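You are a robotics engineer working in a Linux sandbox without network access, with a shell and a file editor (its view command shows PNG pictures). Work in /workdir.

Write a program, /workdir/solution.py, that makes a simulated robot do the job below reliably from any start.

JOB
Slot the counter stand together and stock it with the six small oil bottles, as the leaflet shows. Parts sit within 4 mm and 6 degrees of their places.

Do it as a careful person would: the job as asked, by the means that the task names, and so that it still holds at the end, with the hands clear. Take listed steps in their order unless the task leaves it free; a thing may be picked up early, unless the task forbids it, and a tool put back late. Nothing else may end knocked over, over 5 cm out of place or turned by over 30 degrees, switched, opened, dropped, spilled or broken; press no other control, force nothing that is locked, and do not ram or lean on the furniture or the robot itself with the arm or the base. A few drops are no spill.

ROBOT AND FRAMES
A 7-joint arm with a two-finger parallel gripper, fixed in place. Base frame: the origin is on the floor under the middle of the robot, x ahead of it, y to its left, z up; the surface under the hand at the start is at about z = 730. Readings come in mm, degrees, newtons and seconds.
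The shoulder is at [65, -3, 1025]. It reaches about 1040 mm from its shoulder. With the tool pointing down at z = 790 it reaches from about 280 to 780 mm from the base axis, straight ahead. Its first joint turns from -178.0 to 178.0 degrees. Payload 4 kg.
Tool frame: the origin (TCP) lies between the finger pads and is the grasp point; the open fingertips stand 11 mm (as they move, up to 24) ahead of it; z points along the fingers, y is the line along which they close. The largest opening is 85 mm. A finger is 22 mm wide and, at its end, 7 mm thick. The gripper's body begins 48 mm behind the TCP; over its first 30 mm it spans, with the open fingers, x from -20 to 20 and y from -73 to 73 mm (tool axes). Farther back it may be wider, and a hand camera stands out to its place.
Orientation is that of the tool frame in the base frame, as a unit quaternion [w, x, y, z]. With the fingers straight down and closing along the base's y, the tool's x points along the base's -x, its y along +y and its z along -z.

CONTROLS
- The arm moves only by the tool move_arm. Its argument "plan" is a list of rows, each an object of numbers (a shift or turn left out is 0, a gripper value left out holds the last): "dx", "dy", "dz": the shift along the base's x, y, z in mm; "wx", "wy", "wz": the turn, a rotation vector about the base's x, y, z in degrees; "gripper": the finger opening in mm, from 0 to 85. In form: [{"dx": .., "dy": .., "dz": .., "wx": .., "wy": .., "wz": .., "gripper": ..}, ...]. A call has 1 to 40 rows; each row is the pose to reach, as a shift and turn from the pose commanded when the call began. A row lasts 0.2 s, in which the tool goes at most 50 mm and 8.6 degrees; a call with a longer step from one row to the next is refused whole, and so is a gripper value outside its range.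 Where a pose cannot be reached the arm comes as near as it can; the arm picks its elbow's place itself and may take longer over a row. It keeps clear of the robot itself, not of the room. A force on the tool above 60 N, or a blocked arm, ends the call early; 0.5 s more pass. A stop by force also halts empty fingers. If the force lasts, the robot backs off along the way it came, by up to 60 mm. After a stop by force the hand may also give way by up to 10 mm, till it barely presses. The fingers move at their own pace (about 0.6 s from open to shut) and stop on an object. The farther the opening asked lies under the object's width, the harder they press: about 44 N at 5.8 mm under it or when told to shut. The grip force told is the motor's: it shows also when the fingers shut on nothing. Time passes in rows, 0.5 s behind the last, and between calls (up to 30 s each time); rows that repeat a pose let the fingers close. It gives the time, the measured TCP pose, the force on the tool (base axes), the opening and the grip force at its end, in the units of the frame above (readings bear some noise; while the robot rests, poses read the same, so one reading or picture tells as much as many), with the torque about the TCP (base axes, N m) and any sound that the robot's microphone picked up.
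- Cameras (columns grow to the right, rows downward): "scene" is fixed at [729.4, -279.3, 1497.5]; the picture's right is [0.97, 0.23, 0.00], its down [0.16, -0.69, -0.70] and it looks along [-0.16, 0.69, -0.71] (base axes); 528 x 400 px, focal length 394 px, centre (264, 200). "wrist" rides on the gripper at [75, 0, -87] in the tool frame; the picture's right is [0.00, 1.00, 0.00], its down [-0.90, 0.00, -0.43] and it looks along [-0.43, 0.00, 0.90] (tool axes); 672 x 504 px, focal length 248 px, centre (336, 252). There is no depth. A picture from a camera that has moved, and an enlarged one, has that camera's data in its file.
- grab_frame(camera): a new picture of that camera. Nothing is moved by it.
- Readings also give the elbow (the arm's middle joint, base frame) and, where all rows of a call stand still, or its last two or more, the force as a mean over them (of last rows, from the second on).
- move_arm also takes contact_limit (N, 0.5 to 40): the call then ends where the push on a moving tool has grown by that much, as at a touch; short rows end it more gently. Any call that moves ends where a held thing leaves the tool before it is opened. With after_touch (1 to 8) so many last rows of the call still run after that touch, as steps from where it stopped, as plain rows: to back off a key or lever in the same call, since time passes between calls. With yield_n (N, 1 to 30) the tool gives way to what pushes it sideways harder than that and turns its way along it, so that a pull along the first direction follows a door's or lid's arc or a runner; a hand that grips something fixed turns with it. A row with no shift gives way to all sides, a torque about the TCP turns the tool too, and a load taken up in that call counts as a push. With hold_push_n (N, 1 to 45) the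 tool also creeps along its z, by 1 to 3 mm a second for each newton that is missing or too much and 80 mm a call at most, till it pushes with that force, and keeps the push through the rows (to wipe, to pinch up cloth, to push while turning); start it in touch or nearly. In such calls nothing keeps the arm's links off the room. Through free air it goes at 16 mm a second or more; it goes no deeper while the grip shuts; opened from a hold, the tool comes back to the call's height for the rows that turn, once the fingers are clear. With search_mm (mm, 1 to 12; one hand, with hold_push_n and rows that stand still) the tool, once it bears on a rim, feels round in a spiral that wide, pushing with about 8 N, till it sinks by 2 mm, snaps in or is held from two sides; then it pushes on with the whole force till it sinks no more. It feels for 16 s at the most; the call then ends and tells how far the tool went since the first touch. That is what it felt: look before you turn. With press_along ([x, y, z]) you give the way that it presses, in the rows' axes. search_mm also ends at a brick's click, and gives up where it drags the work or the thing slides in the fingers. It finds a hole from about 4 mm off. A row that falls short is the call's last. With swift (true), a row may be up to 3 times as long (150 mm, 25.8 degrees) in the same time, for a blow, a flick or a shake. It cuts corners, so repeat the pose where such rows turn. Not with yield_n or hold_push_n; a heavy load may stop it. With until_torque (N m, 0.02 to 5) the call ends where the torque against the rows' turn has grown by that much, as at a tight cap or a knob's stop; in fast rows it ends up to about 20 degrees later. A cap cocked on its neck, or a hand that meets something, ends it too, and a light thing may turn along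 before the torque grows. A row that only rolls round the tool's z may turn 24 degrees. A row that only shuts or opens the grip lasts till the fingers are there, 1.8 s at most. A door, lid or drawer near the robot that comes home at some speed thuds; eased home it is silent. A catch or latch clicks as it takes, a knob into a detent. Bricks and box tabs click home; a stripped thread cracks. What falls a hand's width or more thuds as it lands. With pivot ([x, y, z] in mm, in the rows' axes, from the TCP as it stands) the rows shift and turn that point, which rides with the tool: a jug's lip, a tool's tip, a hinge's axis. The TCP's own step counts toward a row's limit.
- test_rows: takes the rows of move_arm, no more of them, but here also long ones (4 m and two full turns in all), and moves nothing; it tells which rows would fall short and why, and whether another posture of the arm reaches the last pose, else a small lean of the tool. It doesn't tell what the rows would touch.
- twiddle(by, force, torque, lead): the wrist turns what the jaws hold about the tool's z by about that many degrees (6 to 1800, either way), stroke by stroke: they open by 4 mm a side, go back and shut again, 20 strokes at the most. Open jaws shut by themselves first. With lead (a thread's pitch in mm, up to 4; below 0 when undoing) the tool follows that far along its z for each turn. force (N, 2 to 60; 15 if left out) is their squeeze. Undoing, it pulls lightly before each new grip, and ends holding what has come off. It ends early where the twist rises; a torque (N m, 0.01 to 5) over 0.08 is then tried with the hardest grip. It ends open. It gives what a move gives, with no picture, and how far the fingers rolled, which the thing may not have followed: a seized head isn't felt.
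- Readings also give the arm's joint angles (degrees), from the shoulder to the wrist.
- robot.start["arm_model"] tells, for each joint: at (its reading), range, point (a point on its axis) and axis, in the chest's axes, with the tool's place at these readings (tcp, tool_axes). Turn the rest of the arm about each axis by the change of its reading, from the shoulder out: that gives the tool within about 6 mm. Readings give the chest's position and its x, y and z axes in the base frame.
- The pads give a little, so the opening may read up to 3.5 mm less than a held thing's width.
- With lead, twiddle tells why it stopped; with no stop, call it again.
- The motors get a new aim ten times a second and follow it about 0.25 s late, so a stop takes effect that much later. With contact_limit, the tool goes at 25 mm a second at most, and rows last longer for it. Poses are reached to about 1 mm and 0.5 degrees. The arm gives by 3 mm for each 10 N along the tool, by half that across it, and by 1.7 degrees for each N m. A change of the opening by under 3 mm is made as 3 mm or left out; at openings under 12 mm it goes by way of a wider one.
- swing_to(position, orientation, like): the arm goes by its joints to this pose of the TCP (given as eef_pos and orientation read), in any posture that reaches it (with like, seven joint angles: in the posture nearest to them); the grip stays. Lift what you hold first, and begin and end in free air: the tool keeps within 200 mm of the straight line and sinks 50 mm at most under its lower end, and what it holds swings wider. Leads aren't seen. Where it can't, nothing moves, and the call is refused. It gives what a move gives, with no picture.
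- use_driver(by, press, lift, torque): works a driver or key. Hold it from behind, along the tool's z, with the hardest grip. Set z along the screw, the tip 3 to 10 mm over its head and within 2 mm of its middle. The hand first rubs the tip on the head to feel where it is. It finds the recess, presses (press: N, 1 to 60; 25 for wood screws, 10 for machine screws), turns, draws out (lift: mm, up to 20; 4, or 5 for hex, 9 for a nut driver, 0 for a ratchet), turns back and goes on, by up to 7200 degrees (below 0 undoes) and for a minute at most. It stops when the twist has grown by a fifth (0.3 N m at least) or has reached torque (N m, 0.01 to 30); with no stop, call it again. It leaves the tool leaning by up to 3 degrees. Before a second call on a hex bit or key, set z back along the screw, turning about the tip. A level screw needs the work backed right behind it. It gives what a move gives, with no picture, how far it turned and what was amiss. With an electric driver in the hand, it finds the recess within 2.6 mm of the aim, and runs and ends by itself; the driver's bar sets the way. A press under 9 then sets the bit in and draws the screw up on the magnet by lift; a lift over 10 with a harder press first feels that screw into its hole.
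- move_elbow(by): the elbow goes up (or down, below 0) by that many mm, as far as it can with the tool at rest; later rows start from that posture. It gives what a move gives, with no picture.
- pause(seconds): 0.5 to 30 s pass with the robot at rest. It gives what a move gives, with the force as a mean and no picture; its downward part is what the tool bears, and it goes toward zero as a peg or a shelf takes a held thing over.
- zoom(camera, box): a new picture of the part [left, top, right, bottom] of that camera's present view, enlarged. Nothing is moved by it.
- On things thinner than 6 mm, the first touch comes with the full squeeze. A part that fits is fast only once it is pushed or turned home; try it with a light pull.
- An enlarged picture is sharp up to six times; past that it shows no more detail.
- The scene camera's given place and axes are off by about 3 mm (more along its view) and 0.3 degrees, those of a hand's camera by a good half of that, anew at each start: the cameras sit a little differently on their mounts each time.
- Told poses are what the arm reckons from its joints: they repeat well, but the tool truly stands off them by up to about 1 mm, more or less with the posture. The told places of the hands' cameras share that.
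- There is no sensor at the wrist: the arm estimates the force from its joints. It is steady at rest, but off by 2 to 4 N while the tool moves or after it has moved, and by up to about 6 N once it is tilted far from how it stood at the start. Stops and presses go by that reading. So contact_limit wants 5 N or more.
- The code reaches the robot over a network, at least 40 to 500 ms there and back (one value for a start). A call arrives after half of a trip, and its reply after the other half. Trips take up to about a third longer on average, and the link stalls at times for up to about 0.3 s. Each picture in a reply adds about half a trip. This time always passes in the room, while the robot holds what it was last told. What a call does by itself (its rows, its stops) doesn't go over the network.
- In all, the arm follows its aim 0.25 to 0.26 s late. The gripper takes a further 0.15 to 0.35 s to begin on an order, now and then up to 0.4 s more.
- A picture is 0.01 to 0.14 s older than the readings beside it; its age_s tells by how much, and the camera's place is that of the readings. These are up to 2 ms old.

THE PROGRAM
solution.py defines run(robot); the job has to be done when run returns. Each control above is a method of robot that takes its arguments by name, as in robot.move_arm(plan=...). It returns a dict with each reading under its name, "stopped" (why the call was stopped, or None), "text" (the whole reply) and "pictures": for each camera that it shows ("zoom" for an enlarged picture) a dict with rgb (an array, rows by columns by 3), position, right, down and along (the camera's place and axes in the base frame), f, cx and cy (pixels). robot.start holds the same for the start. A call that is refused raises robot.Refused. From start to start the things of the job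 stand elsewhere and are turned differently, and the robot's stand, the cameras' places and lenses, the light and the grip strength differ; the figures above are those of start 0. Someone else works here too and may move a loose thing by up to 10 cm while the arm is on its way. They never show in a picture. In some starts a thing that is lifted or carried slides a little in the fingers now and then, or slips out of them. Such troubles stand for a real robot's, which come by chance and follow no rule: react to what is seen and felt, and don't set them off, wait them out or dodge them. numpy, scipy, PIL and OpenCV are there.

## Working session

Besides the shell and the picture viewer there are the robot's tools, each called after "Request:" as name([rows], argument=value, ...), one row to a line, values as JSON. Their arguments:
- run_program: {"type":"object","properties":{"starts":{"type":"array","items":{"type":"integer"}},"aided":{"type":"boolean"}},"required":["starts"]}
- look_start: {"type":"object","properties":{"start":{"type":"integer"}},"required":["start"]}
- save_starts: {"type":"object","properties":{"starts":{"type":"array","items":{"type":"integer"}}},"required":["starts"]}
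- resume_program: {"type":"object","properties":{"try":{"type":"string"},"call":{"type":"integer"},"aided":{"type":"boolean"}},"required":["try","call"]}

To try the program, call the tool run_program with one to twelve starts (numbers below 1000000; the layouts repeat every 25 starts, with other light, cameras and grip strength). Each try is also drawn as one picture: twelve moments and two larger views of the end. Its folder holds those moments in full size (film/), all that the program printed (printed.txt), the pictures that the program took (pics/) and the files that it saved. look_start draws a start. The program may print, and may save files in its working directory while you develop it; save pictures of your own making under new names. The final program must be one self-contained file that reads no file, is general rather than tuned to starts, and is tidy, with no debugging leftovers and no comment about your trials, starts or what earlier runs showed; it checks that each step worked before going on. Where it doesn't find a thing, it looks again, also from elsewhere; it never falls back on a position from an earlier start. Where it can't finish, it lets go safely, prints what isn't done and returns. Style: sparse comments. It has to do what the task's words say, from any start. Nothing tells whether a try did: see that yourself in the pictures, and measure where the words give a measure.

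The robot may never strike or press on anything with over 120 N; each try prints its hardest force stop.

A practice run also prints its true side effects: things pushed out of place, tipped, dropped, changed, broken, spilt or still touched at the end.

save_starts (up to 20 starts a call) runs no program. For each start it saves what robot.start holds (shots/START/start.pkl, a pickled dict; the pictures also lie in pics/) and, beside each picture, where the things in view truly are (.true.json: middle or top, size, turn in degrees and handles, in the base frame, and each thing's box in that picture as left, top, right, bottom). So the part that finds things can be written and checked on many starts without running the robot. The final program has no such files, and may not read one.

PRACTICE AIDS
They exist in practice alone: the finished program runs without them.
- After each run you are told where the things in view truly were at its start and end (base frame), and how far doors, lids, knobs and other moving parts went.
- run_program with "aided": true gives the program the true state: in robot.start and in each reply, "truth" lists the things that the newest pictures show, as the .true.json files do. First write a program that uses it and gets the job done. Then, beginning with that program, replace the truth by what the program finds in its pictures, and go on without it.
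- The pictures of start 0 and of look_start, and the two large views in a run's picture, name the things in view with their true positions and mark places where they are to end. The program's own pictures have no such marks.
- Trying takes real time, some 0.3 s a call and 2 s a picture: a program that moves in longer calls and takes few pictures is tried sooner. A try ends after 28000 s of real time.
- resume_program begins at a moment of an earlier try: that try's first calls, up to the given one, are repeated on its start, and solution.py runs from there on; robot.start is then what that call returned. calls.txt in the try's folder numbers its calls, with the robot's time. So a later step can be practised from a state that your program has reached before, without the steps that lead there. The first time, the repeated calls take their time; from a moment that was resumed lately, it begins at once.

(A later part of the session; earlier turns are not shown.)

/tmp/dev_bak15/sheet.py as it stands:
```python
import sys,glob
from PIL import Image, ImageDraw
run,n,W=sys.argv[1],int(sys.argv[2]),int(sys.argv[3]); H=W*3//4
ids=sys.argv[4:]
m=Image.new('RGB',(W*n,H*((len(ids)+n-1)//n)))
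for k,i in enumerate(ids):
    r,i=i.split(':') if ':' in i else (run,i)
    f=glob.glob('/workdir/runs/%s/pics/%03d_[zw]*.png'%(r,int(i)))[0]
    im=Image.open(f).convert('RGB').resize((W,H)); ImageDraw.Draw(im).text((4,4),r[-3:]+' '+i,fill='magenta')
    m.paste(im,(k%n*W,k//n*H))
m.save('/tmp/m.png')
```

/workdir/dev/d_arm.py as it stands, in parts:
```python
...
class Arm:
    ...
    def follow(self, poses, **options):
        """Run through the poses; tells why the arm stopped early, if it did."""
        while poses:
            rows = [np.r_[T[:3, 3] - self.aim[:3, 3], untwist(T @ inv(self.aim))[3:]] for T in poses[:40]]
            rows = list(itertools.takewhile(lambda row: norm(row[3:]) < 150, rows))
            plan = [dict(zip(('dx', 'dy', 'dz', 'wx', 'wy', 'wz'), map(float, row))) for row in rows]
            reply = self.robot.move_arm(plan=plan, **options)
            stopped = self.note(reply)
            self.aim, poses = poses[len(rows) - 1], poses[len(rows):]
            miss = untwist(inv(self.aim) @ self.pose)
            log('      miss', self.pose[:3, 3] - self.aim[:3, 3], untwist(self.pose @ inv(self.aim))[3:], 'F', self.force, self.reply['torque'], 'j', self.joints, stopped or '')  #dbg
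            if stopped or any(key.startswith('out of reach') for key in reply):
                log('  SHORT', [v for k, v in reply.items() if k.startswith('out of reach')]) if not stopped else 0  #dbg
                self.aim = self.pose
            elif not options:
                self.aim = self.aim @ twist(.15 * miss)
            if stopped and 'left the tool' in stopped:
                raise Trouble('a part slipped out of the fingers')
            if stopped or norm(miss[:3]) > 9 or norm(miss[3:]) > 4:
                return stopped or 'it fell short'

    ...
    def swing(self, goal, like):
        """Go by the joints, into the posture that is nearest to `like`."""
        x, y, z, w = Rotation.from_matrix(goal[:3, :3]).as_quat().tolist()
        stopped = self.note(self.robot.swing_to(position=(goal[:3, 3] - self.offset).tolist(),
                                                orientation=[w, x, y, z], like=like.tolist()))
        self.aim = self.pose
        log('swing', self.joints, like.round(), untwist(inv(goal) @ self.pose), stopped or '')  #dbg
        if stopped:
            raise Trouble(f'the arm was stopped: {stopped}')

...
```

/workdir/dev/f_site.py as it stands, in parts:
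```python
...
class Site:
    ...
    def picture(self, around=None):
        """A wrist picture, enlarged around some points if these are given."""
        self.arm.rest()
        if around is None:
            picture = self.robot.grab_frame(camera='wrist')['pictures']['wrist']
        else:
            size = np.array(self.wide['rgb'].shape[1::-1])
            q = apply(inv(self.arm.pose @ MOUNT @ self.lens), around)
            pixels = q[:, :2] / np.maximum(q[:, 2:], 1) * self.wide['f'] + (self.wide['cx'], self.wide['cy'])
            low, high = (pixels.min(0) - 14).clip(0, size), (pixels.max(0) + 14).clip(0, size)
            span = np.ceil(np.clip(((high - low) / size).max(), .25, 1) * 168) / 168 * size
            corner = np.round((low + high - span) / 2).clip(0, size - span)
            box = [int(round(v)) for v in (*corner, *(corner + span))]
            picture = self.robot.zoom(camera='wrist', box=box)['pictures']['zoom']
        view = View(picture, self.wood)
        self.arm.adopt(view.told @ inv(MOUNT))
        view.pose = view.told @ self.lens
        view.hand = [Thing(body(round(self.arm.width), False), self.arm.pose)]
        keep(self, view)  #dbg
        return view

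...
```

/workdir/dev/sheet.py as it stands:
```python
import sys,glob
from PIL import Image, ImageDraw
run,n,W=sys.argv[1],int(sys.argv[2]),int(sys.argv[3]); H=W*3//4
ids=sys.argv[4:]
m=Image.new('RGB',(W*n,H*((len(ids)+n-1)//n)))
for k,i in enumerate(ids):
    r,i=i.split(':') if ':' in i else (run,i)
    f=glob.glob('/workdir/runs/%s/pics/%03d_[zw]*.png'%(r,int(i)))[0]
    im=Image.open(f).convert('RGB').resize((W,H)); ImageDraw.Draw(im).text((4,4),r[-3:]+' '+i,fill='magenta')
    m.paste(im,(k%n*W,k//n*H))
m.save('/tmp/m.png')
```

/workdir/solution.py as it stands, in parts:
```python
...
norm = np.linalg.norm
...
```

Request:
run_program(starts=[127,128,129,130,131])

```text
start 127: the program ran to its end; ended at 1162 s after 557 calls; force stops 0; side effects: none; picture: runs/057_start127/film.png
truly, at the start (base frame, mm): stand foot middle [499.0, 319.0, 740.0], turned -55.0 degrees; side panel middle [376.0, 518.0, 845.0], turned -39.0 degrees; side panel middle [637.0, 141.0, 845.0], turned -47.0 degrees; cross brace middle [343.0, 545.0, 760.0], turned 51.0 degrees; yellow price rail middle [311.0, 571.0, 756.0], turned 51.0 degrees; green price rail middle [694.0, 79.0, 756.0], turned 43.0 degrees; sign board middle [666.0, 110.0, 769.0], turned 43.0 degrees; bottle shelf middle [288.0, 273.0, 736.0], turned -48.0 degrees; small palm oil bottle middle [214.0, 586.0, 788.0], turned -122.0 degrees; small palm oil bottle middle [171.0, 491.0, 788.0], turned 156.0 degrees; small palm oil bottle middle [242.0, 429.0, 788.0], turned -142.0 degrees; bottle shelf middle [458.0, 118.0, 736.0], turned -39.0 degrees; small coconut oil bottle middle [664.0, -16.0, 788.0], turned -39.0 degrees; small coconut oil bottle middle [573.0, -33.0,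 788.0], turned -1.0 degrees; small coconut oil bottle middle [864.0, 186.0, 788.0], turned -93.0 degrees; board holder middle [666.0, 110.0, 742.0], turned -47.0 degrees
truly, at the end (base frame, mm): stand foot middle [499.0, 319.0, 740.0], turned -55.0 degrees; side panel middle [445.0, 396.0, 841.0], turned -55.0 degrees; side panel middle [554.0, 241.0, 841.0], turned -55.0 degrees; cross brace middle [531.0, 341.0, 786.0], turned 125.0 degrees; yellow price rail middle [435.0, 274.0, 796.0], turned 125.0 degrees; green price rail middle [499.0, 318.0, 838.0], turned 125.0 degrees; sign board middle [563.0, 363.0, 947.0], turned 125.0 degrees; bottle shelf middle [531.0, 341.0, 812.0], turned 125.0 degrees; small palm oil bottle middle [499.0, 250.0, 828.0], turned 138.0 degrees; small palm oil bottle middle [467.0, 296.0, 828.0], turned 86.0 degrees; small palm oil bottle middle [435.0, 343.0, 828.0], turned -152.0 degrees; bottle shelf middle [467.0, 296.0, 770.0], turned 125.0 degrees; small coconut oil bottle middle [563.0, 294.0, 870.0], turned 11.0 degrees; small coconut oil bottle middle [531.0, 341.0, 870.0], turned 64.0 degrees; small coconut oil bottle middle [498.0, 387.0, 870.0], turned -73.0 degrees; board holder middle [666.0, 110.0, 742.0], turned -47.0 degrees

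start 128: the program ran to its end; ended at 1120 s after 516 calls; force stops 0; side effects: none; picture: runs/057_start128/film.png
truly, at the start (base frame, mm): stand foot middle [515.0, 273.0, 740.0], turned 149.0 degrees; side panel middle [321.0, 386.0, 845.0], turned -40.0 degrees; side panel middle [640.0, 104.0, 845.0], turned -49.0 degrees; cross brace middle [288.0, 413.0, 760.0], turned 50.0 degrees; yellow price rail middle [256.0, 440.0, 756.0], turned 50.0 degrees; green price rail middle [695.0, 41.0, 756.0], turned 41.0 degrees; sign board middle [667.0, 73.0, 769.0], turned 41.0 degrees; bottle shelf middle [294.0, 204.0, 736.0], turned -50.0 degrees; small palm oil bottle middle [187.0, 476.0, 788.0], turned -163.0 degrees; small palm oil bottle middle [286.0, 616.0, 788.0], turned 9.0 degrees; small palm oil bottle middle [353.0, 587.0, 788.0], turned 115.0 degrees; bottle shelf middle [462.0, 39.0, 736.0], turned -49.0 degrees; small coconut oil bottle middle [753.0, 6.0, 788.0], turned -83.0 degrees; small coconut oil bottle middle [567.0, -84.0, 788.0], turned -9.0 degrees; small coconut oil bottle middle [856.0, 105.0, 788.0], turned 160.0 degrees; pan rest middle [63.0, 516.0, 807.0], turned -135.0 degrees
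truly, at the end (base frame, mm): stand foot middle [513.0, 273.0, 740.0], turned 149.0 degrees; side panel middle [432.0, 322.0, 842.0], turned -31.0 degrees; side panel middle [594.0, 224.0, 841.0], turned -31.0 degrees; cross brace middle [533.0, 307.0, 786.0], turned -31.0 degrees; yellow price rail middle [473.0, 207.0, 796.0], turned -31.0 degrees; green price rail middle [513.0, 273.0, 838.0], turned -31.0 degrees; sign board middle [554.0, 340.0, 947.0], turned -31.0 degrees; bottle shelf middle [534.0, 307.0, 812.0], turned 148.0 degrees; small palm oil bottle middle [493.0, 240.0, 828.0], turned 121.0 degrees; small palm oil bottle middle [541.0, 210.0, 828.0], turned -52.0 degrees; small palm oil bottle middle [444.0, 269.0, 828.0], turned 83.0 degrees; bottle shelf middle [493.0, 240.0, 770.0], turned -31.0 degrees; small coconut oil bottle middle [485.0, 337.0, 870.0], turned -24.0 degrees; small coconut oil bottle middle [582.0, 277.0, 870.0], turned 34.0 degrees; small coconut oil bottle middle [532.0, 306.0, 870.0], turned 159.0 degrees; board holder middle [667.0, 73.0, 742.0], turned -49.0 degrees

start 129: the program ran to its end; ended at 1248 s after 592 calls; force stops 0; side effects: none; picture: runs/057_start129/film.png
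truly, at the start (base frame, mm): stand foot middle [599.0, 266.0, 740.0], turned -137.0 degrees; side panel middle [462.0, 429.0, 845.0], turned -27.0 degrees; side panel middle [731.0, 159.0, 845.0], turned -52.0 degrees; cross brace middle [425.0, 449.0, 760.0], turned 63.0 degrees; yellow price rail middle [388.0, 468.0, 756.0], turned 63.0 degrees; green price rail middle [783.0, 93.0, 756.0], turned 38.0 degrees; sign board middle [757.0, 126.0, 769.0], turned 38.0 degrees; bottle shelf middle [340.0, 274.0, 736.0], turned -46.0 degrees; small palm oil bottle middle [212.0, 414.0, 788.0], turned -150.0 degrees; small palm oil bottle middle [130.0, 422.0, 788.0], turned -30.0 degrees; small palm oil bottle middle [337.0, 614.0, 788.0], turned 58.0 degrees; bottle shelf middle [529.0, 38.0, 736.0], turned -55.0 degrees; small coconut oil bottle middle [664.0, -75.0, 788.0], turned 4.0 degrees; small coconut oil bottle middle [955.0, 192.0, 788.0], turned 159.0 degrees; small coconut oil bottle middle [896.0, 58.0, 788.0], turned 172.0 degrees; pan rest middle [134.0, 516.0, 807.0], turned -135.0 degrees
truly, at the end (base frame, mm): stand foot middle [599.0, 266.0, 740.0], turned -137.0 degrees; side panel middle [668.0, 330.0, 841.0], turned -137.0 degrees; side panel middle [529.0, 202.0, 841.0], turned -137.0 degrees; cross brace middle [626.0, 238.0, 786.0], turned 43.0 degrees; yellow price rail middle [546.0, 323.0, 796.0], turned 43.0 degrees; green price rail middle [599.0, 266.0, 839.0], turned 43.0 degrees; sign board middle [652.0, 209.0, 947.0], turned 43.0 degrees; bottle shelf middle [573.0, 295.0, 770.0], turned -137.0 degrees; small palm oil bottle middle [572.0, 295.0, 828.0], turned 163.0 degrees; small palm oil bottle middle [531.0, 256.0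, 828.0], turned -107.0 degrees; small palm oil bottle middle [614.0, 332.0, 828.0], turned 11.0 degrees; bottle shelf middle [626.0, 238.0, 812.0], turned 43.0 degrees; small coconut oil bottle middle [624.0, 237.0, 870.0], turned 62.0 degrees; small coconut oil bottle middle [667.0, 276.0, 870.0], turned 173.0 degrees; small coconut oil bottle middle [584.0, 199.0, 870.0], turned -91.0 degrees; board holder middle [425.0, 449.0, 742.0], turned -28.0 degrees
Looking again: a part slipped out of the fingers

start 130: the program ran to its end; ended at 3345 s after 1512 calls; force stops 0; side effects: none; picture: runs/057_start130/film.png
truly, at the start (base frame, mm): stand foot middle [615.0, 373.0, 740.0], turned -43.0 degrees; side panel middle [441.0, 448.0, 845.0], turned -49.0 degrees; side panel middle [697.0, 199.0, 845.0], turned -39.0 degrees; cross brace middle [413.0, 479.0, 760.0], turned 41.0 degrees; yellow price rail middle [386.0, 511.0, 756.0], turned 41.0 degrees; green price rail middle [762.0, 146.0, 756.0], turned 51.0 degrees; sign board middle [730.0, 173.0, 769.0], turned 51.0 degrees; bottle shelf middle [360.0, 300.0, 736.0], turned -49.0 degrees; small palm oil bottle middle [237.0, 576.0, 788.0], turned -49.0 degrees; small palm oil bottle middle [235.0, 401.0, 788.0], turned 129.0 degrees; small palm oil bottle middle [395.0, 614.0, 788.0], turned 178.0 degrees; bottle shelf middle [516.0, 127.0, 736.0], turned -52.0 degrees; small coconut oil bottle middle [751.0, -21.0, 788.0], turned 122.0 degrees; small coconut oil bottle middle [930.0, 207.0, 788.0], turned -120.0 degrees; small coconut oil bottle middle [798.0, 74.0, 788.0], turned -154.0 degrees; board holder middle [413.0, 479.0, 742.0], turned -49.0 degrees
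truly, at the end (base frame, mm): stand foot middle [559.0, 316.0, 740.0], turned -43.0 degrees; side panel middle [629.0, 252.0, 842.0], turned -43.0 degrees; side panel middle [489.0, 380.0, 842.0], turned -43.0 degrees; cross brace middle [586.0, 345.0, 786.0], turned -42.0 degrees; yellow price rail middle [506.0, 259.0, 796.0], turned -42.0 degrees; green price rail middle [559.0, 316.0, 838.0], turned -43.0 degrees; sign board middle [611.0, 374.0, 947.0], turned -43.0 degrees; bottle shelf middle [585.0, 345.0, 812.0], turned 138.0 degrees; small palm oil bottle middle [574.0, 248.0, 828.0], turned -137.0 degrees; small palm oil bottle middle [491.0, 325.0, 828.0], turned 106.0 degrees; small palm oil bottle middle [532.0, 286.0, 828.0], turned 125.0 degrees; bottle shelf middle [533.0, 287.0, 770.0], turned -42.0 degrees; small coconut oil bottle middle [627.0, 306.0, 870.0], turned 155.0 degrees; small coconut oil bottle middle [586.0, 343.0, 870.0], turned -72.0 degrees; small coconut oil bottle middle [545.0, 383.0, 870.0], turned -106.0 degrees; board holder middle [729.0, 173.0, 742.0], turned -39.0 degrees
Looking again: the side panel is not seen in the fingers
Looking again: a part slipped out of the fingers
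Looking again: a part slipped out of the fingers

start 131: the program ran to its end; ended at 1314 s after 584 calls; force stops 0; side effects: none; picture: runs/057_start131/film.png
truly, at the start (base frame, mm): stand foot middle [502.0, 337.0, 740.0], turned -50.0 degrees; side panel middle [352.0, 458.0, 845.0], turned -40.0 degrees; side panel middle [621.0, 145.0, 845.0], turned -44.0 degrees; cross brace middle [320.0, 486.0, 760.0], turned 50.0 degrees; yellow price rail middle [288.0, 513.0, 756.0], turned 50.0 degrees; green price rail middle [682.0, 86.0, 756.0], turned 46.0 degrees; sign board middle [652.0, 115.0, 769.0], turned 46.0 degrees; bottle shelf middle [283.0, 289.0, 736.0], turned -40.0 degrees; small palm oil bottle middle [179.0, 640.0, 788.0], turned 96.0 degrees; small palm oil bottle middle [142.0, 406.0, 788.0], turned -166.0 degrees; small palm oil bottle middle [169.0, 476.0, 788.0], turned -80.0 degrees; bottle shelf middle [459.0, 111.0, 736.0], turned -42.0 degrees; small coconut oil bottle middle [821.0, 229.0, 788.0], turned 119.0 degrees; small coconut oil bottle middle [741.0, 346.0, 788.0], turned 96.0 degrees; small coconut oil bottle middle [775.0, 59.0, 788.0], turned 158.0 degrees; board holder middle [652.0, 115.0, 742.0], turned -44.0 degrees
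truly, at the end (base frame, mm): stand foot middle [501.0, 337.0, 740.0], turned -50.0 degrees; side panel middle [441.0, 409.0, 842.0], turned -50.0 degrees; side panel middle [563.0, 264.0, 842.0], turned -50.0 degrees; cross brace middle [531.0, 362.0, 786.0], turned -50.0 degrees; yellow price rail middle [442.0, 287.0, 796.0], turned -50.0 degrees; green price rail middle [502.0, 337.0, 838.0], turned -50.0 degrees; sign board middle [562.0, 386.0, 947.0], turned -50.0 degrees; bottle shelf middle [472.0, 312.0, 770.0], turned 130.0 degrees; small palm oil bottle middle [509.0, 269.0, 828.0], turned 31.0 degrees; small palm oil bottle middle [472.0, 312.0, 828.0], turned 144.0 degrees; small palm oil bottle middle [436.0, 356.0, 828.0], turned -115.0 degrees; bottle shelf middle [531.0, 362.0, 812.0], turned -50.0 degrees; small coconut oil bottle middle [531.0, 362.0, 870.0], turned 99.0 degrees; small coconut oil bottle middle [495.0, 405.0, 870.0], turned 106.0 degrees; small coconut oil bottle middle [569.0, 318.0, 870.0], turned -162.0 degrees; board holder middle [652.0, 115.0, 742.0], turned -44.0 degrees
Looking again: a part slipped out of the fingers
```

View /workdir/runs/057_start130/film.png

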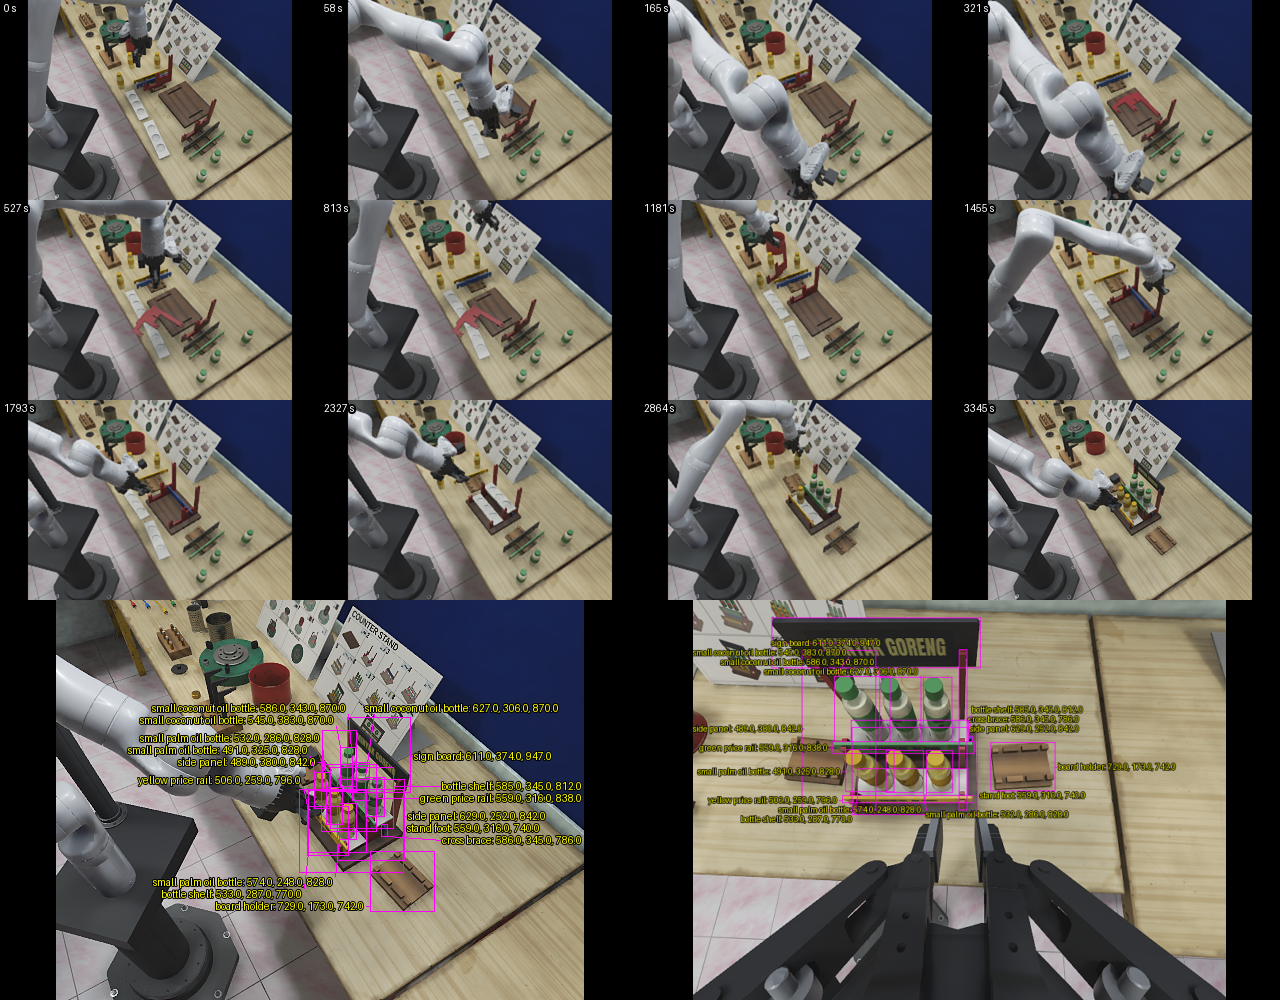

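```bash
cd /workdir && ls runs/057_start130/pics | grep png | sed 's/_zoom.png/z/; s/_wrist.png/W/' | sort -n | head -150 | tr '\n' ' '
```

```text
000W 000_scene.png 007W 011W 015z 019z 023z 027z 031z 035W 039W 043W 047W 051W 055W 059W 062W 066W 076W 084z 093z 098z 099z 106z 107z 114W 117W 120W 124W 127W 131W 134W 137W 141W 145z 148z 151z 154z 158z 161z 164z 184z 187z 191z 194z 213z 216z 219z 222z 241z 244z 247z 250z 268z 271z 275z 278z 296z 299z 302z 305z 323z 327z 330z 333z 341z 346z 347z 356W 359W 362W 366W 369W 372W 375W 379W 382W 386z 389z 392z 395z 398z 401z 404z 413z 417z 418z 424z 425z 426W 436z 454z 457z 460z 463z 481z 484z 487z 490z 499z 503z 504z 510z 511z 524z 528z 529z 535z 536z 537W 547z 556z 560z 561z 567z 568z 569W 588z 595W 603z 607W 618z 625W 634z 638W 649z 656W 666z 670W 678z 686z 690z 691z 710z 718z 722z 723z 742z 750z 754z 755z 778z 786z 790z 791z 814z 822W 832z 836W 847z 
```

```bash
cd /workdir && python dev/sheet.py 057_start130 4 330 98 99 106 107 114 120 145 346; awk '{printf "%s:%s:%s ", $1, $2, $4}' runs/057_start130/calls.txt | sed 's/move_arm/m/g; s/pause/p/g; s/swing_to/SWING/g; s/grab_frame/G/g; s/zoom/Z/g' | tr ' ' '\n' | sed -n '72,100p' | tr '\n' ' '
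```

```text
72:220.8:p 73:221.2:Z 74:222.5:m 75:226.6:m 76:227.9:p 77:228.3:Z 78:228.9:Z 79:230.6:m 80:232.5:m 81:234.7:m 82:235.7:m 83:237.1:p 84:237.5:Z 85:238.0:Z 86:240.8:m 87:242.3:m 88:245.1:SWING 89:249.7:m 90:251.1:p 91:251.5:G 92:254.8:m 93:256.2:p 94:256.5:G 95:260.2:m 96:261.6:p 97:262.0:G 98:265.8:m 99:267.1:p 100:267.5:G 
```

View /tmp/m.png

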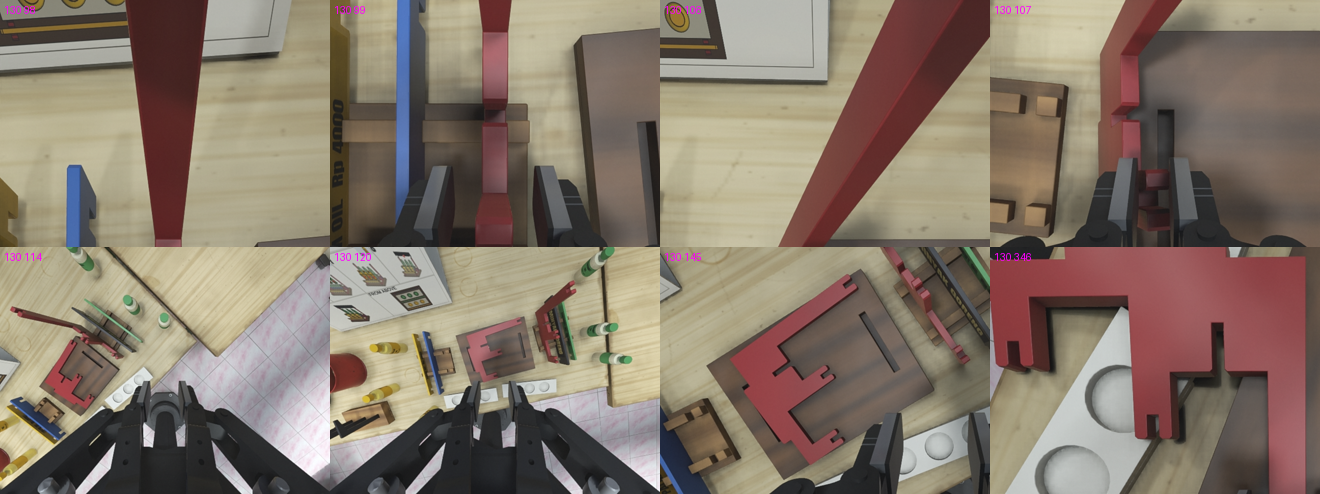

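Request:
run_program(starts=[132,133,134,135,136])

```text
start 132: the program ran to its end; ended at 1180 s after 575 calls; force stops 0; side effects: none; picture: runs/058_start132/film.png
truly, at the start (base frame, mm): stand foot middle [558.0, 303.0, 740.0], turned -44.0 degrees; side panel middle [414.0, 405.0, 845.0], turned -51.0 degrees; side panel middle [637.0, 101.0, 845.0], turned -61.0 degrees; cross brace middle [387.0, 438.0, 760.0], turned 39.0 degrees; yellow price rail middle [360.0, 470.0, 756.0], turned 39.0 degrees; green price rail middle [677.0, 28.0, 756.0], turned 29.0 degrees; sign board middle [657.0, 65.0, 769.0], turned 29.0 degrees; bottle shelf middle [312.0, 231.0, 736.0], turned -44.0 degrees; small palm oil bottle middle [262.0, 481.0, 788.0], turned 52.0 degrees; small palm oil bottle middle [195.0, 536.0, 788.0], turned -48.0 degrees; small palm oil bottle middle [449.0, 206.0, 788.0], turned -116.0 degrees; bottle shelf middle [560.0, -86.0, 736.0], turned -48.0 degrees; small coconut oil bottle middle [780.0, 171.0, 788.0], turned 132.0 degrees; small coconut oil bottle middle [678.0, -79.0, 788.0], turned 131.0 degrees; small coconut oil bottle middle [829.0, 95.0, 788.0], turned -54.0 degrees; pan rest middle [63.0, 516.0, 807.0], turned -135.0 degrees
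truly, at the end (base frame, mm): stand foot middle [558.0, 304.0, 740.0], turned -44.0 degrees; side panel middle [490.0, 370.0, 841.0], turned -44.0 degrees; side panel middle [627.0, 238.0, 841.0], turned -43.0 degrees; cross brace middle [585.0, 332.0, 786.0], turned -44.0 degrees; yellow price rail middle [504.0, 247.0, 796.0], turned 136.0 degrees; green price rail middle [558.0, 304.0, 839.0], turned -44.0 degrees; sign board middle [612.0, 361.0, 947.0], turned -44.0 degrees; bottle shelf middle [531.0, 276.0, 770.0], turned -44.0 degrees; small palm oil bottle middle [531.0, 276.0, 828.0], turned -7.0 degrees; small palm oil bottle middle [572.0, 236.0, 828.0], turned -137.0 degrees; small palm oil bottle middle [491.0, 315.0, 828.0], turned -115.0 degrees; bottle shelf middle [585.0, 333.0, 812.0], turned -44.0 degrees; small coconut oil bottle middle [544.0, 372.0, 870.0], turned 163.0 degrees; small coconut oil bottle middle [627.0, 293.0, 870.0], turned 132.0 degrees; small coconut oil bottle middle [586.0, 333.0, 870.0], turned -8.0 degrees; board holder middle [657.0, 65.0, 742.0], turned -61.0 degrees

start 133: the program ran to its end; ended at 1329 s after 590 calls; force stops 0; side effects: none; picture: runs/058_start133/film.png
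truly, at the start (base frame, mm): stand foot middle [581.0, 236.0, 740.0], turned -42.0 degrees; side panel middle [368.0, 350.0, 845.0], turned -40.0 degrees; side panel middle [653.0, 72.0, 845.0], turned -48.0 degrees; cross brace middle [336.0, 377.0, 760.0], turned 50.0 degrees; yellow price rail middle [304.0, 404.0, 756.0], turned 50.0 degrees; green price rail middle [709.0, 10.0, 756.0], turned 42.0 degrees; sign board middle [681.0, 41.0, 769.0], turned 42.0 degrees; bottle shelf middle [331.0, 161.0, 736.0], turned -37.0 degrees; small palm oil bottle middle [156.0, 388.0, 788.0], turned 10.0 degrees; small palm oil bottle middle [487.0, 430.0, 788.0], turned 109.0 degrees; small palm oil bottle middle [207.0, 499.0, 788.0], turned 101.0 degrees; bottle shelf middle [520.0, -23.0, 736.0], turned -46.0 degrees; small coconut oil bottle middle [718.0, -82.0, 788.0], turned -137.0 degrees; small coconut oil bottle middle [859.0, 84.0, 788.0], turned -33.0 degrees; small coconut oil bottle middle [828.0, 182.0, 788.0], turned -121.0 degrees; board holder middle [336.0, 377.0, 742.0], turned -40.0 degrees
truly, at the end (base frame, mm): stand foot middle [580.0, 237.0, 740.0], turned -42.0 degrees; side panel middle [509.0, 300.0, 841.0], turned -42.0 degrees; side panel middle [650.0, 173.0, 842.0], turned -42.0 degrees; cross brace middle [606.0, 266.0, 786.0], turned -42.0 degrees; yellow price rail middle [528.0, 179.0, 797.0], turned -42.0 degrees; green price rail middle [580.0, 237.0, 839.0], turned -42.0 degrees; sign board middle [632.0, 295.0, 947.0], turned -42.0 degrees; bottle shelf middle [554.0, 208.0, 770.0], turned -42.0 degrees; small palm oil bottle middle [554.0, 207.0, 828.0], turned -92.0 degrees; small palm oil bottle middle [511.0, 245.0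, 828.0], turned 97.0 degrees; small palm oil bottle middle [596.0, 170.0, 828.0], turned 14.0 degrees; bottle shelf middle [606.0, 266.0, 812.0], turned -42.0 degrees; small coconut oil bottle middle [648.0, 228.0, 870.0], turned -119.0 degrees; small coconut oil bottle middle [606.0, 265.0, 870.0], turned -30.0 degrees; small coconut oil bottle middle [564.0, 303.0, 870.0], turned -89.0 degrees; board holder middle [681.0, 42.0, 742.0], turned -48.0 degrees

start 134: the program ran to its end; ended at 1153 s after 496 calls; force stops 0; side effects: none; picture: runs/058_start134/film.png
truly, at the start (base frame, mm): stand foot middle [464.0, 381.0, 740.0], turned -43.0 degrees; side panel middle [274.0, 487.0, 845.0], turned -53.0 degrees; side panel middle [577.0, 254.0, 845.0], turned -47.0 degrees; cross brace middle [248.0, 521.0, 760.0], turned 37.0 degrees; yellow price rail middle [223.0, 554.0, 756.0], turned 37.0 degrees; green price rail middle [635.0, 193.0, 756.0], turned 43.0 degrees; sign board middle [606.0, 224.0, 769.0], turned 43.0 degrees; bottle shelf middle [253.0, 301.0, 736.0], turned -44.0 degrees; small palm oil bottle middle [392.0, 552.0, 788.0], turned 50.0 degrees; small palm oil bottle middle [150.0, 631.0, 788.0], turned 36.0 degrees; small palm oil bottle middle [119.0, 429.0, 788.0], turned 164.0 degrees; bottle shelf middle [439.0, 98.0, 736.0], turned -44.0 degrees; small coconut oil bottle middle [771.0, 174.0, 788.0], turned 164.0 degrees; small coconut oil bottle middle [632.0, 66.0, 788.0], turned -40.0 degrees; small coconut oil bottle middle [574.0, 26.0, 788.0], turned -107.0 degrees; pan rest middle [28.0, 622.0, 807.0], turned -135.0 degrees
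truly, at the end (base frame, mm): stand foot middle [464.0, 380.0, 740.0], turned -43.0 degrees; side panel middle [394.0, 445.0, 841.0], turned -43.0 degrees; side panel middle [533.0, 316.0, 841.0], turned -43.0 degrees; cross brace middle [490.0, 409.0, 786.0], turned -43.0 degrees; yellow price rail middle [411.0, 323.0, 796.0], turned -43.0 degrees; green price rail middle [464.0, 380.0, 838.0], turned -43.0 degrees; sign board middle [517.0, 438.0, 947.0], turned -43.0 degrees; bottle shelf middle [437.0, 352.0, 770.0], turned 137.0 degrees; small palm oil bottle middle [395.0, 391.0, 828.0], turned 67.0 degrees; small palm oil bottle middle [479.0, 313.0, 828.0], turned -21.0 degrees; small palm oil bottle middle [437.0, 352.0, 828.0], turned 106.0 degrees; bottle shelf middle [490.0, 409.0, 812.0], turned -43.0 degrees; small coconut oil bottle middle [448.0, 448.0, 870.0], turned -164.0 degrees; small coconut oil bottle middle [490.0, 409.0, 870.0], turned 7.0 degrees; small coconut oil bottle middle [532.0, 370.0, 870.0], turned -90.0 degrees; board holder middle [606.0, 224.0, 742.0], turned -47.0 degrees

start 135: the program ran to its end; ended at 1201 s after 587 calls; force stops 0; side effects: none; picture: runs/058_start135/film.png
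truly, at the start (base frame, mm): stand foot middle [489.0, 307.0, 740.0], turned -40.0 degrees; side panel middle [361.0, 421.0, 845.0], turned -43.0 degrees; side panel middle [619.0, 173.0, 845.0], turned -32.0 degrees; cross brace middle [330.0, 450.0, 760.0], turned 47.0 degrees; yellow price rail middle [299.0, 478.0, 756.0], turned 47.0 degrees; green price rail middle [690.0, 128.0, 756.0], turned 58.0 degrees; sign board middle [655.0, 150.0, 769.0], turned 58.0 degrees; bottle shelf middle [210.0, 293.0, 736.0], turned -54.0 degrees; small palm oil bottle middle [154.0, 620.0, 788.0], turned 11.0 degrees; small palm oil bottle middle [131.0, 422.0, 788.0], turned 44.0 degrees; small palm oil bottle middle [279.0, 573.0, 788.0], turned -174.0 degrees; bottle shelf middle [432.0, 105.0, 736.0], turned -50.0 degrees; small coconut oil bottle middle [588.0, -24.0, 788.0], turned -36.0 degrees; small coconut oil bottle middle [727.0, 56.0, 788.0], turned 117.0 degrees; small coconut oil bottle middle [784.0, 84.0, 788.0], turned -50.0 degrees; board holder middle [330.0, 450.0, 742.0], turned -43.0 degrees
truly, at the end (base frame, mm): stand foot middle [488.0, 306.0, 740.0], turned -40.0 degrees; side panel middle [416.0, 366.0, 842.0], turned -40.0 degrees; side panel middle [562.0, 245.0, 841.0], turned -40.0 degrees; cross brace middle [513.0, 336.0, 786.0], turned -40.0 degrees; yellow price rail middle [438.0, 246.0, 797.0], turned -40.0 degrees; green price rail middle [488.0, 306.0, 839.0], turned 140.0 degrees; sign board middle [539.0, 365.0, 947.0], turned -40.0 degrees; bottle shelf middle [513.0, 336.0, 812.0], turned 140.0 degrees; small palm oil bottle middle [507.0, 239.0, 828.0], turned -89.0 degrees; small palm oil bottle middle [462.0, 275.0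, 828.0], turned -8.0 degrees; small palm oil bottle middle [420.0, 313.0, 828.0], turned 147.0 degrees; bottle shelf middle [463.0, 276.0, 770.0], turned -40.0 degrees; small coconut oil bottle middle [513.0, 334.0, 870.0], turned -1.0 degrees; small coconut oil bottle middle [470.0, 371.0, 870.0], turned 168.0 degrees; small coconut oil bottle middle [557.0, 299.0, 870.0], turned -49.0 degrees; board holder middle [654.0, 151.0, 742.0], turned -32.0 degrees
Looking again: a part slipped out of the fingers

start 136: the program ran to its end; ended at 1099 s after 531 calls; force stops 0; side effects: none; picture: runs/058_start136/film.png
truly, at the start (base frame, mm): stand foot middle [613.0, 274.0, 740.0], turned -50.0 degrees; side panel middle [449.0, 367.0, 845.0], turned -62.0 degrees; side panel middle [696.0, 107.0, 845.0], turned -48.0 degrees; cross brace middle [429.0, 405.0, 760.0], turned 28.0 degrees; yellow price rail middle [410.0, 442.0, 756.0], turned 28.0 degrees; green price rail middle [753.0, 45.0, 756.0], turned 42.0 degrees; sign board middle [724.0, 76.0, 769.0], turned 42.0 degrees; bottle shelf middle [364.0, 209.0, 736.0], turned -54.0 degrees; small palm oil bottle middle [307.0, 446.0, 788.0], turned 138.0 degrees; small palm oil bottle middle [189.0, 463.0, 788.0], turned -67.0 degrees; small palm oil bottle middle [229.0, 321.0, 788.0], turned -29.0 degrees; bottle shelf middle [536.0, 38.0, 736.0], turned -44.0 degrees; small coconut oil bottle middle [698.0, -102.0, 788.0], turned -102.0 degrees; small coconut oil bottle middle [610.0, -93.0, 788.0], turned 58.0 degrees; small coconut oil bottle middle [817.0, -30.0, 788.0], turned -133.0 degrees; pan rest middle [134.0, 516.0, 807.0], turned -135.0 degrees
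truly, at the end (base frame, mm): stand foot middle [593.0, 258.0, 740.0], turned -49.0 degrees; side panel middle [530.0, 330.0, 841.0], turned -49.0 degrees; side panel middle [655.0, 186.0, 841.0], turned -49.0 degrees; cross brace middle [622.0, 284.0, 787.0], turned -49.0 degrees; yellow price rail middle [534.0, 207.0, 796.0], turned -49.0 degrees; green price rail middle [593.0, 258.0, 839.0], turned -49.0 degrees; sign board middle [651.0, 309.0, 947.0], turned -49.0 degrees; bottle shelf middle [622.0, 284.0, 812.0], turned -49.0 degrees; small palm oil bottle middle [526.0, 275.0, 828.0], turned 104.0 degrees; small palm oil bottle middle [600.0, 189.0, 828.0], turned -161.0 degrees; small palm oil bottle middle [563.0, 233.0, 828.0], turned -93.0 degrees; bottle shelf middle [563.0, 233.0, 770.0], turned -49.0 degrees; small coconut oil bottle middle [659.0, 240.0, 870.0], turned -76.0 degrees; small coconut oil bottle middle [585.0, 327.0, 870.0], turned 129.0 degrees; small coconut oil bottle middle [622.0, 284.0, 870.0], turned -137.0 degrees; board holder middle [724.0, 76.0, 742.0], turned -48.0 degrees
```

```bash
cd /workdir && cmp solution.py /tmp/final_4.py && cmp solution.py runs/058_start136/solution.py && cmp solution.py runs/057_start127/solution.py && echo same; grep -c "truth\|pickle\|open(\|dbg" solution.py; head -12 solution.py; python - <<'E'
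import numpy as np, glob
from PIL import Image, ImageDraw
# foot x y yaw | 2 panels, brace, yellow rail, green rail, sign, upper shelf, lower shelf (x y z yaw) | 3 yellow, 3 green bottles (x y z)
T={127:"499 319 -55|445 396 841 -55 554 241 841 -55 531 341 786 125 435 274 796 125 499 318 838 125 563 363 947 125 531 341 812 125 467 296 770 125|499 250 828 467 296 828 435 343 828 563 294 870 531 341 870 498 387 870",
128:"513 273 149|432 322 842 -31 594 224 841 -31 533 307 786 -31 473 207 796 -31 513 273 838 -31 554 340 947 -31 534 307 812 148 493 240 770 -31|493 240 828 541 210 828 444 269 828 485 337 870 582 277 870 532 306 870",
129:"599 266 -137|668 330 841 -137 529 202 841 -137 626 238 786 43 546 323 796 43 599 266 839 43 652 209 947 43 626 238 812 43 573 295 770 -137|572 295 828 531 256 828 614 332 828 624 237 870 667 276 870 584 199 870",
130:"559 316 -43|629 252 842 -43 489 380 842 -43 586 345 786 -42 506 259 796 -42 559 316 838 -43 611 374 947 -43 585 345 812 138 533 287 770 -42|574 248 828 491 325 828 532 286 828 627 306 870 586 343 870 545 383 870",
131:"501 337 -50|441 409 842 -50 563 264 842 -50 531 362 786 -50 442 287 796 -50 502 337 838 -50 562 386 947 -50 531 362 812 -50 472 312 770 130|509 269 828 472 312 828 436 356 828 531 362 870 495 405 870 569 318 870",
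132:"558 304 -44|490 370 841 -44 627 238 841 -43 585 332 786 -44 504 247 796 136 558 304 839 -44 612 361 947 -44 585 333 812 -44 531 276 770 -44|531 276 828 572 236 828 491 315 828 544 372 870 627 293 870 586 333 870",
133:"580 237 -42|509 300 841 -42 650 173 842 -42 606 266 786 -42 528 179 797 -42 580 237 839 -42 632 295 947 -42 606 266 812 -42 554 208 770 -42|554 207 828 511 245 828 596 170 828 648 228 870 606 265 870 564 303 870",
134:"464 380 -43|394 445 841 -43 533 316 841 -43 490 409 786 -43 411 323 796 -43 464 380 838 -43 517 438 947 -43 490 409 812 -43 437 352 770 137|395 391 828 479 313 828 437 352 828 448 448 870 490 409 870 532 370 870",
135:"488 306 -40|416 366 842 -40 562 245 841 -40 513 336 786 -40 438 246 797 -40 488 306 839 140 539 365 947 -40 513 336 812 140 463 276 770 -40|507 239 828 462 275 828 420 313 828 513 334 870 470 371 870 557 299 870",
136:"593 258 -49|530 330 841 -49 655 186 841 -49 622 284 787 -49 534 207 796 -49 593 258 839 -49 651 309 947 -49 622 284 812 -49 563 233 770 -49|526 275 828 600 189 828 563 233 828 659 240 870 585 327 870 622 284 870"}
S=[[(-95,0,841),(95,0,841)]]*2+[[p] for p in ((0,39,786),(0,-78,796),(0,0,838),(0,78,946.5),(0,39,812),(0,-39,770))]+[[(x,-39,828) for x in(-57,0,57)]]*3+[[(x,39,870) for x in(-57,0,57)]]*3
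m=Image.new('RGB',(1500,450))
for k,(s,t) in enumerate(T.items()):
    f,p,b=(np.array(q.split(),float) for q in t.split('|')); p=p.reshape(-1,4); P=np.vstack([p[:,:3],b.reshape(-1,3)])-(f[0],f[1],0)
    def worst(a):
        a=np.radians(a); Q=P@np.array([[np.cos(a),-np.sin(a),0],[np.sin(a),np.cos(a),0],[0,0,1]])
        return max(min(np.linalg.norm(q-c) for c in cs) for q,cs in zip(Q,S))
    print(s,'worst mm',round(min(worst(f[2]),worst(f[2]+180)),1),'worst turn',np.abs((p[:,3]-f[2]+90)%180-90).max())
    pics=sorted(glob.glob(f'/workdir/runs/05[78]_start{s}/pics/*zoom.png'),key=lambda n:int(n.split('/')[-1].split('_')[0]))
    im=Image.open(pics[-2]).convert('RGB').resize((300,225)); ImageDraw.Draw(im).text((3,212),str(s),fill='magenta'); m.paste(im,(k%5*300,k//5*225))
m.save('/tmp/m.png')
E
```

```text
same
0
"""Slot the counter stand together and stock it, as its leaflet shows.

Parts are found by colour, placed by fitting their outlines to wrist pictures,
measured again in the fingers, and set in with a guarded descent.
Poses are 4x4 matrices in mm. A part's frame has its origin at the middle of
its underside, x along its length and y across the faces that are gripped.
"""
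import collections
import contextlib
import functools
import itertools

127 worst mm 1.1 worst turn 0.0
128 worst mm 1.4 worst turn 1.0
129 worst mm 1.7 worst turn 0.0
130 worst mm 1.6 worst turn 1.0
131 worst mm 1.8 worst turn 0.0
132 worst mm 1.3 worst turn 1.0
133 worst mm 1.3 worst turn 0.0
134 worst mm 1.1 worst turn 0.0
135 worst mm 1.9 worst turn 0.0
136 worst mm 1.2 worst turn 0.0
```

View /tmp/m.png

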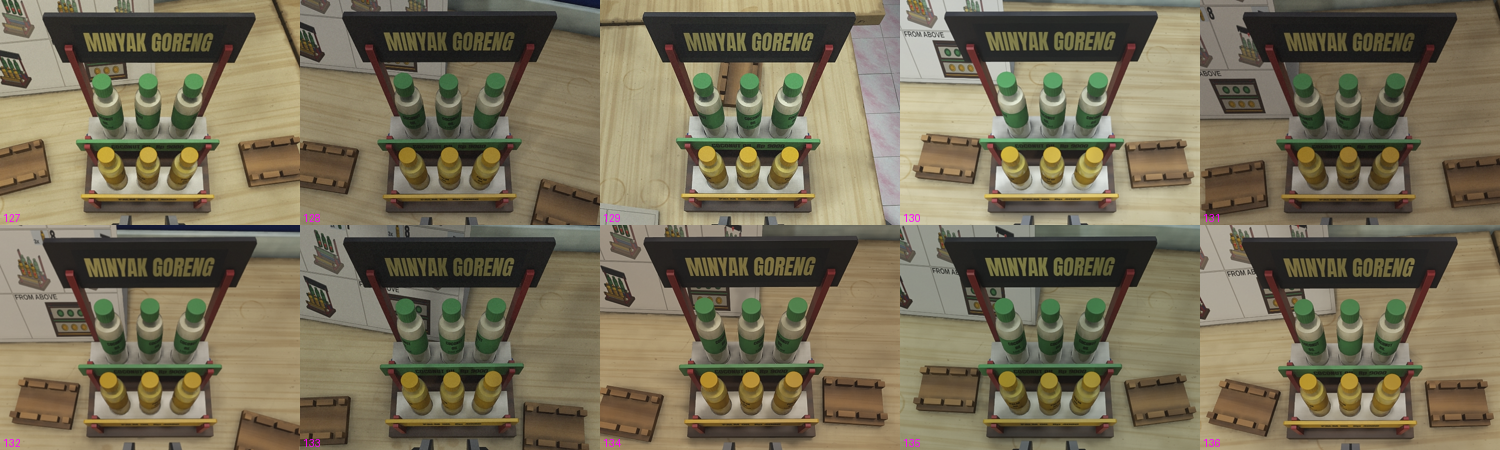

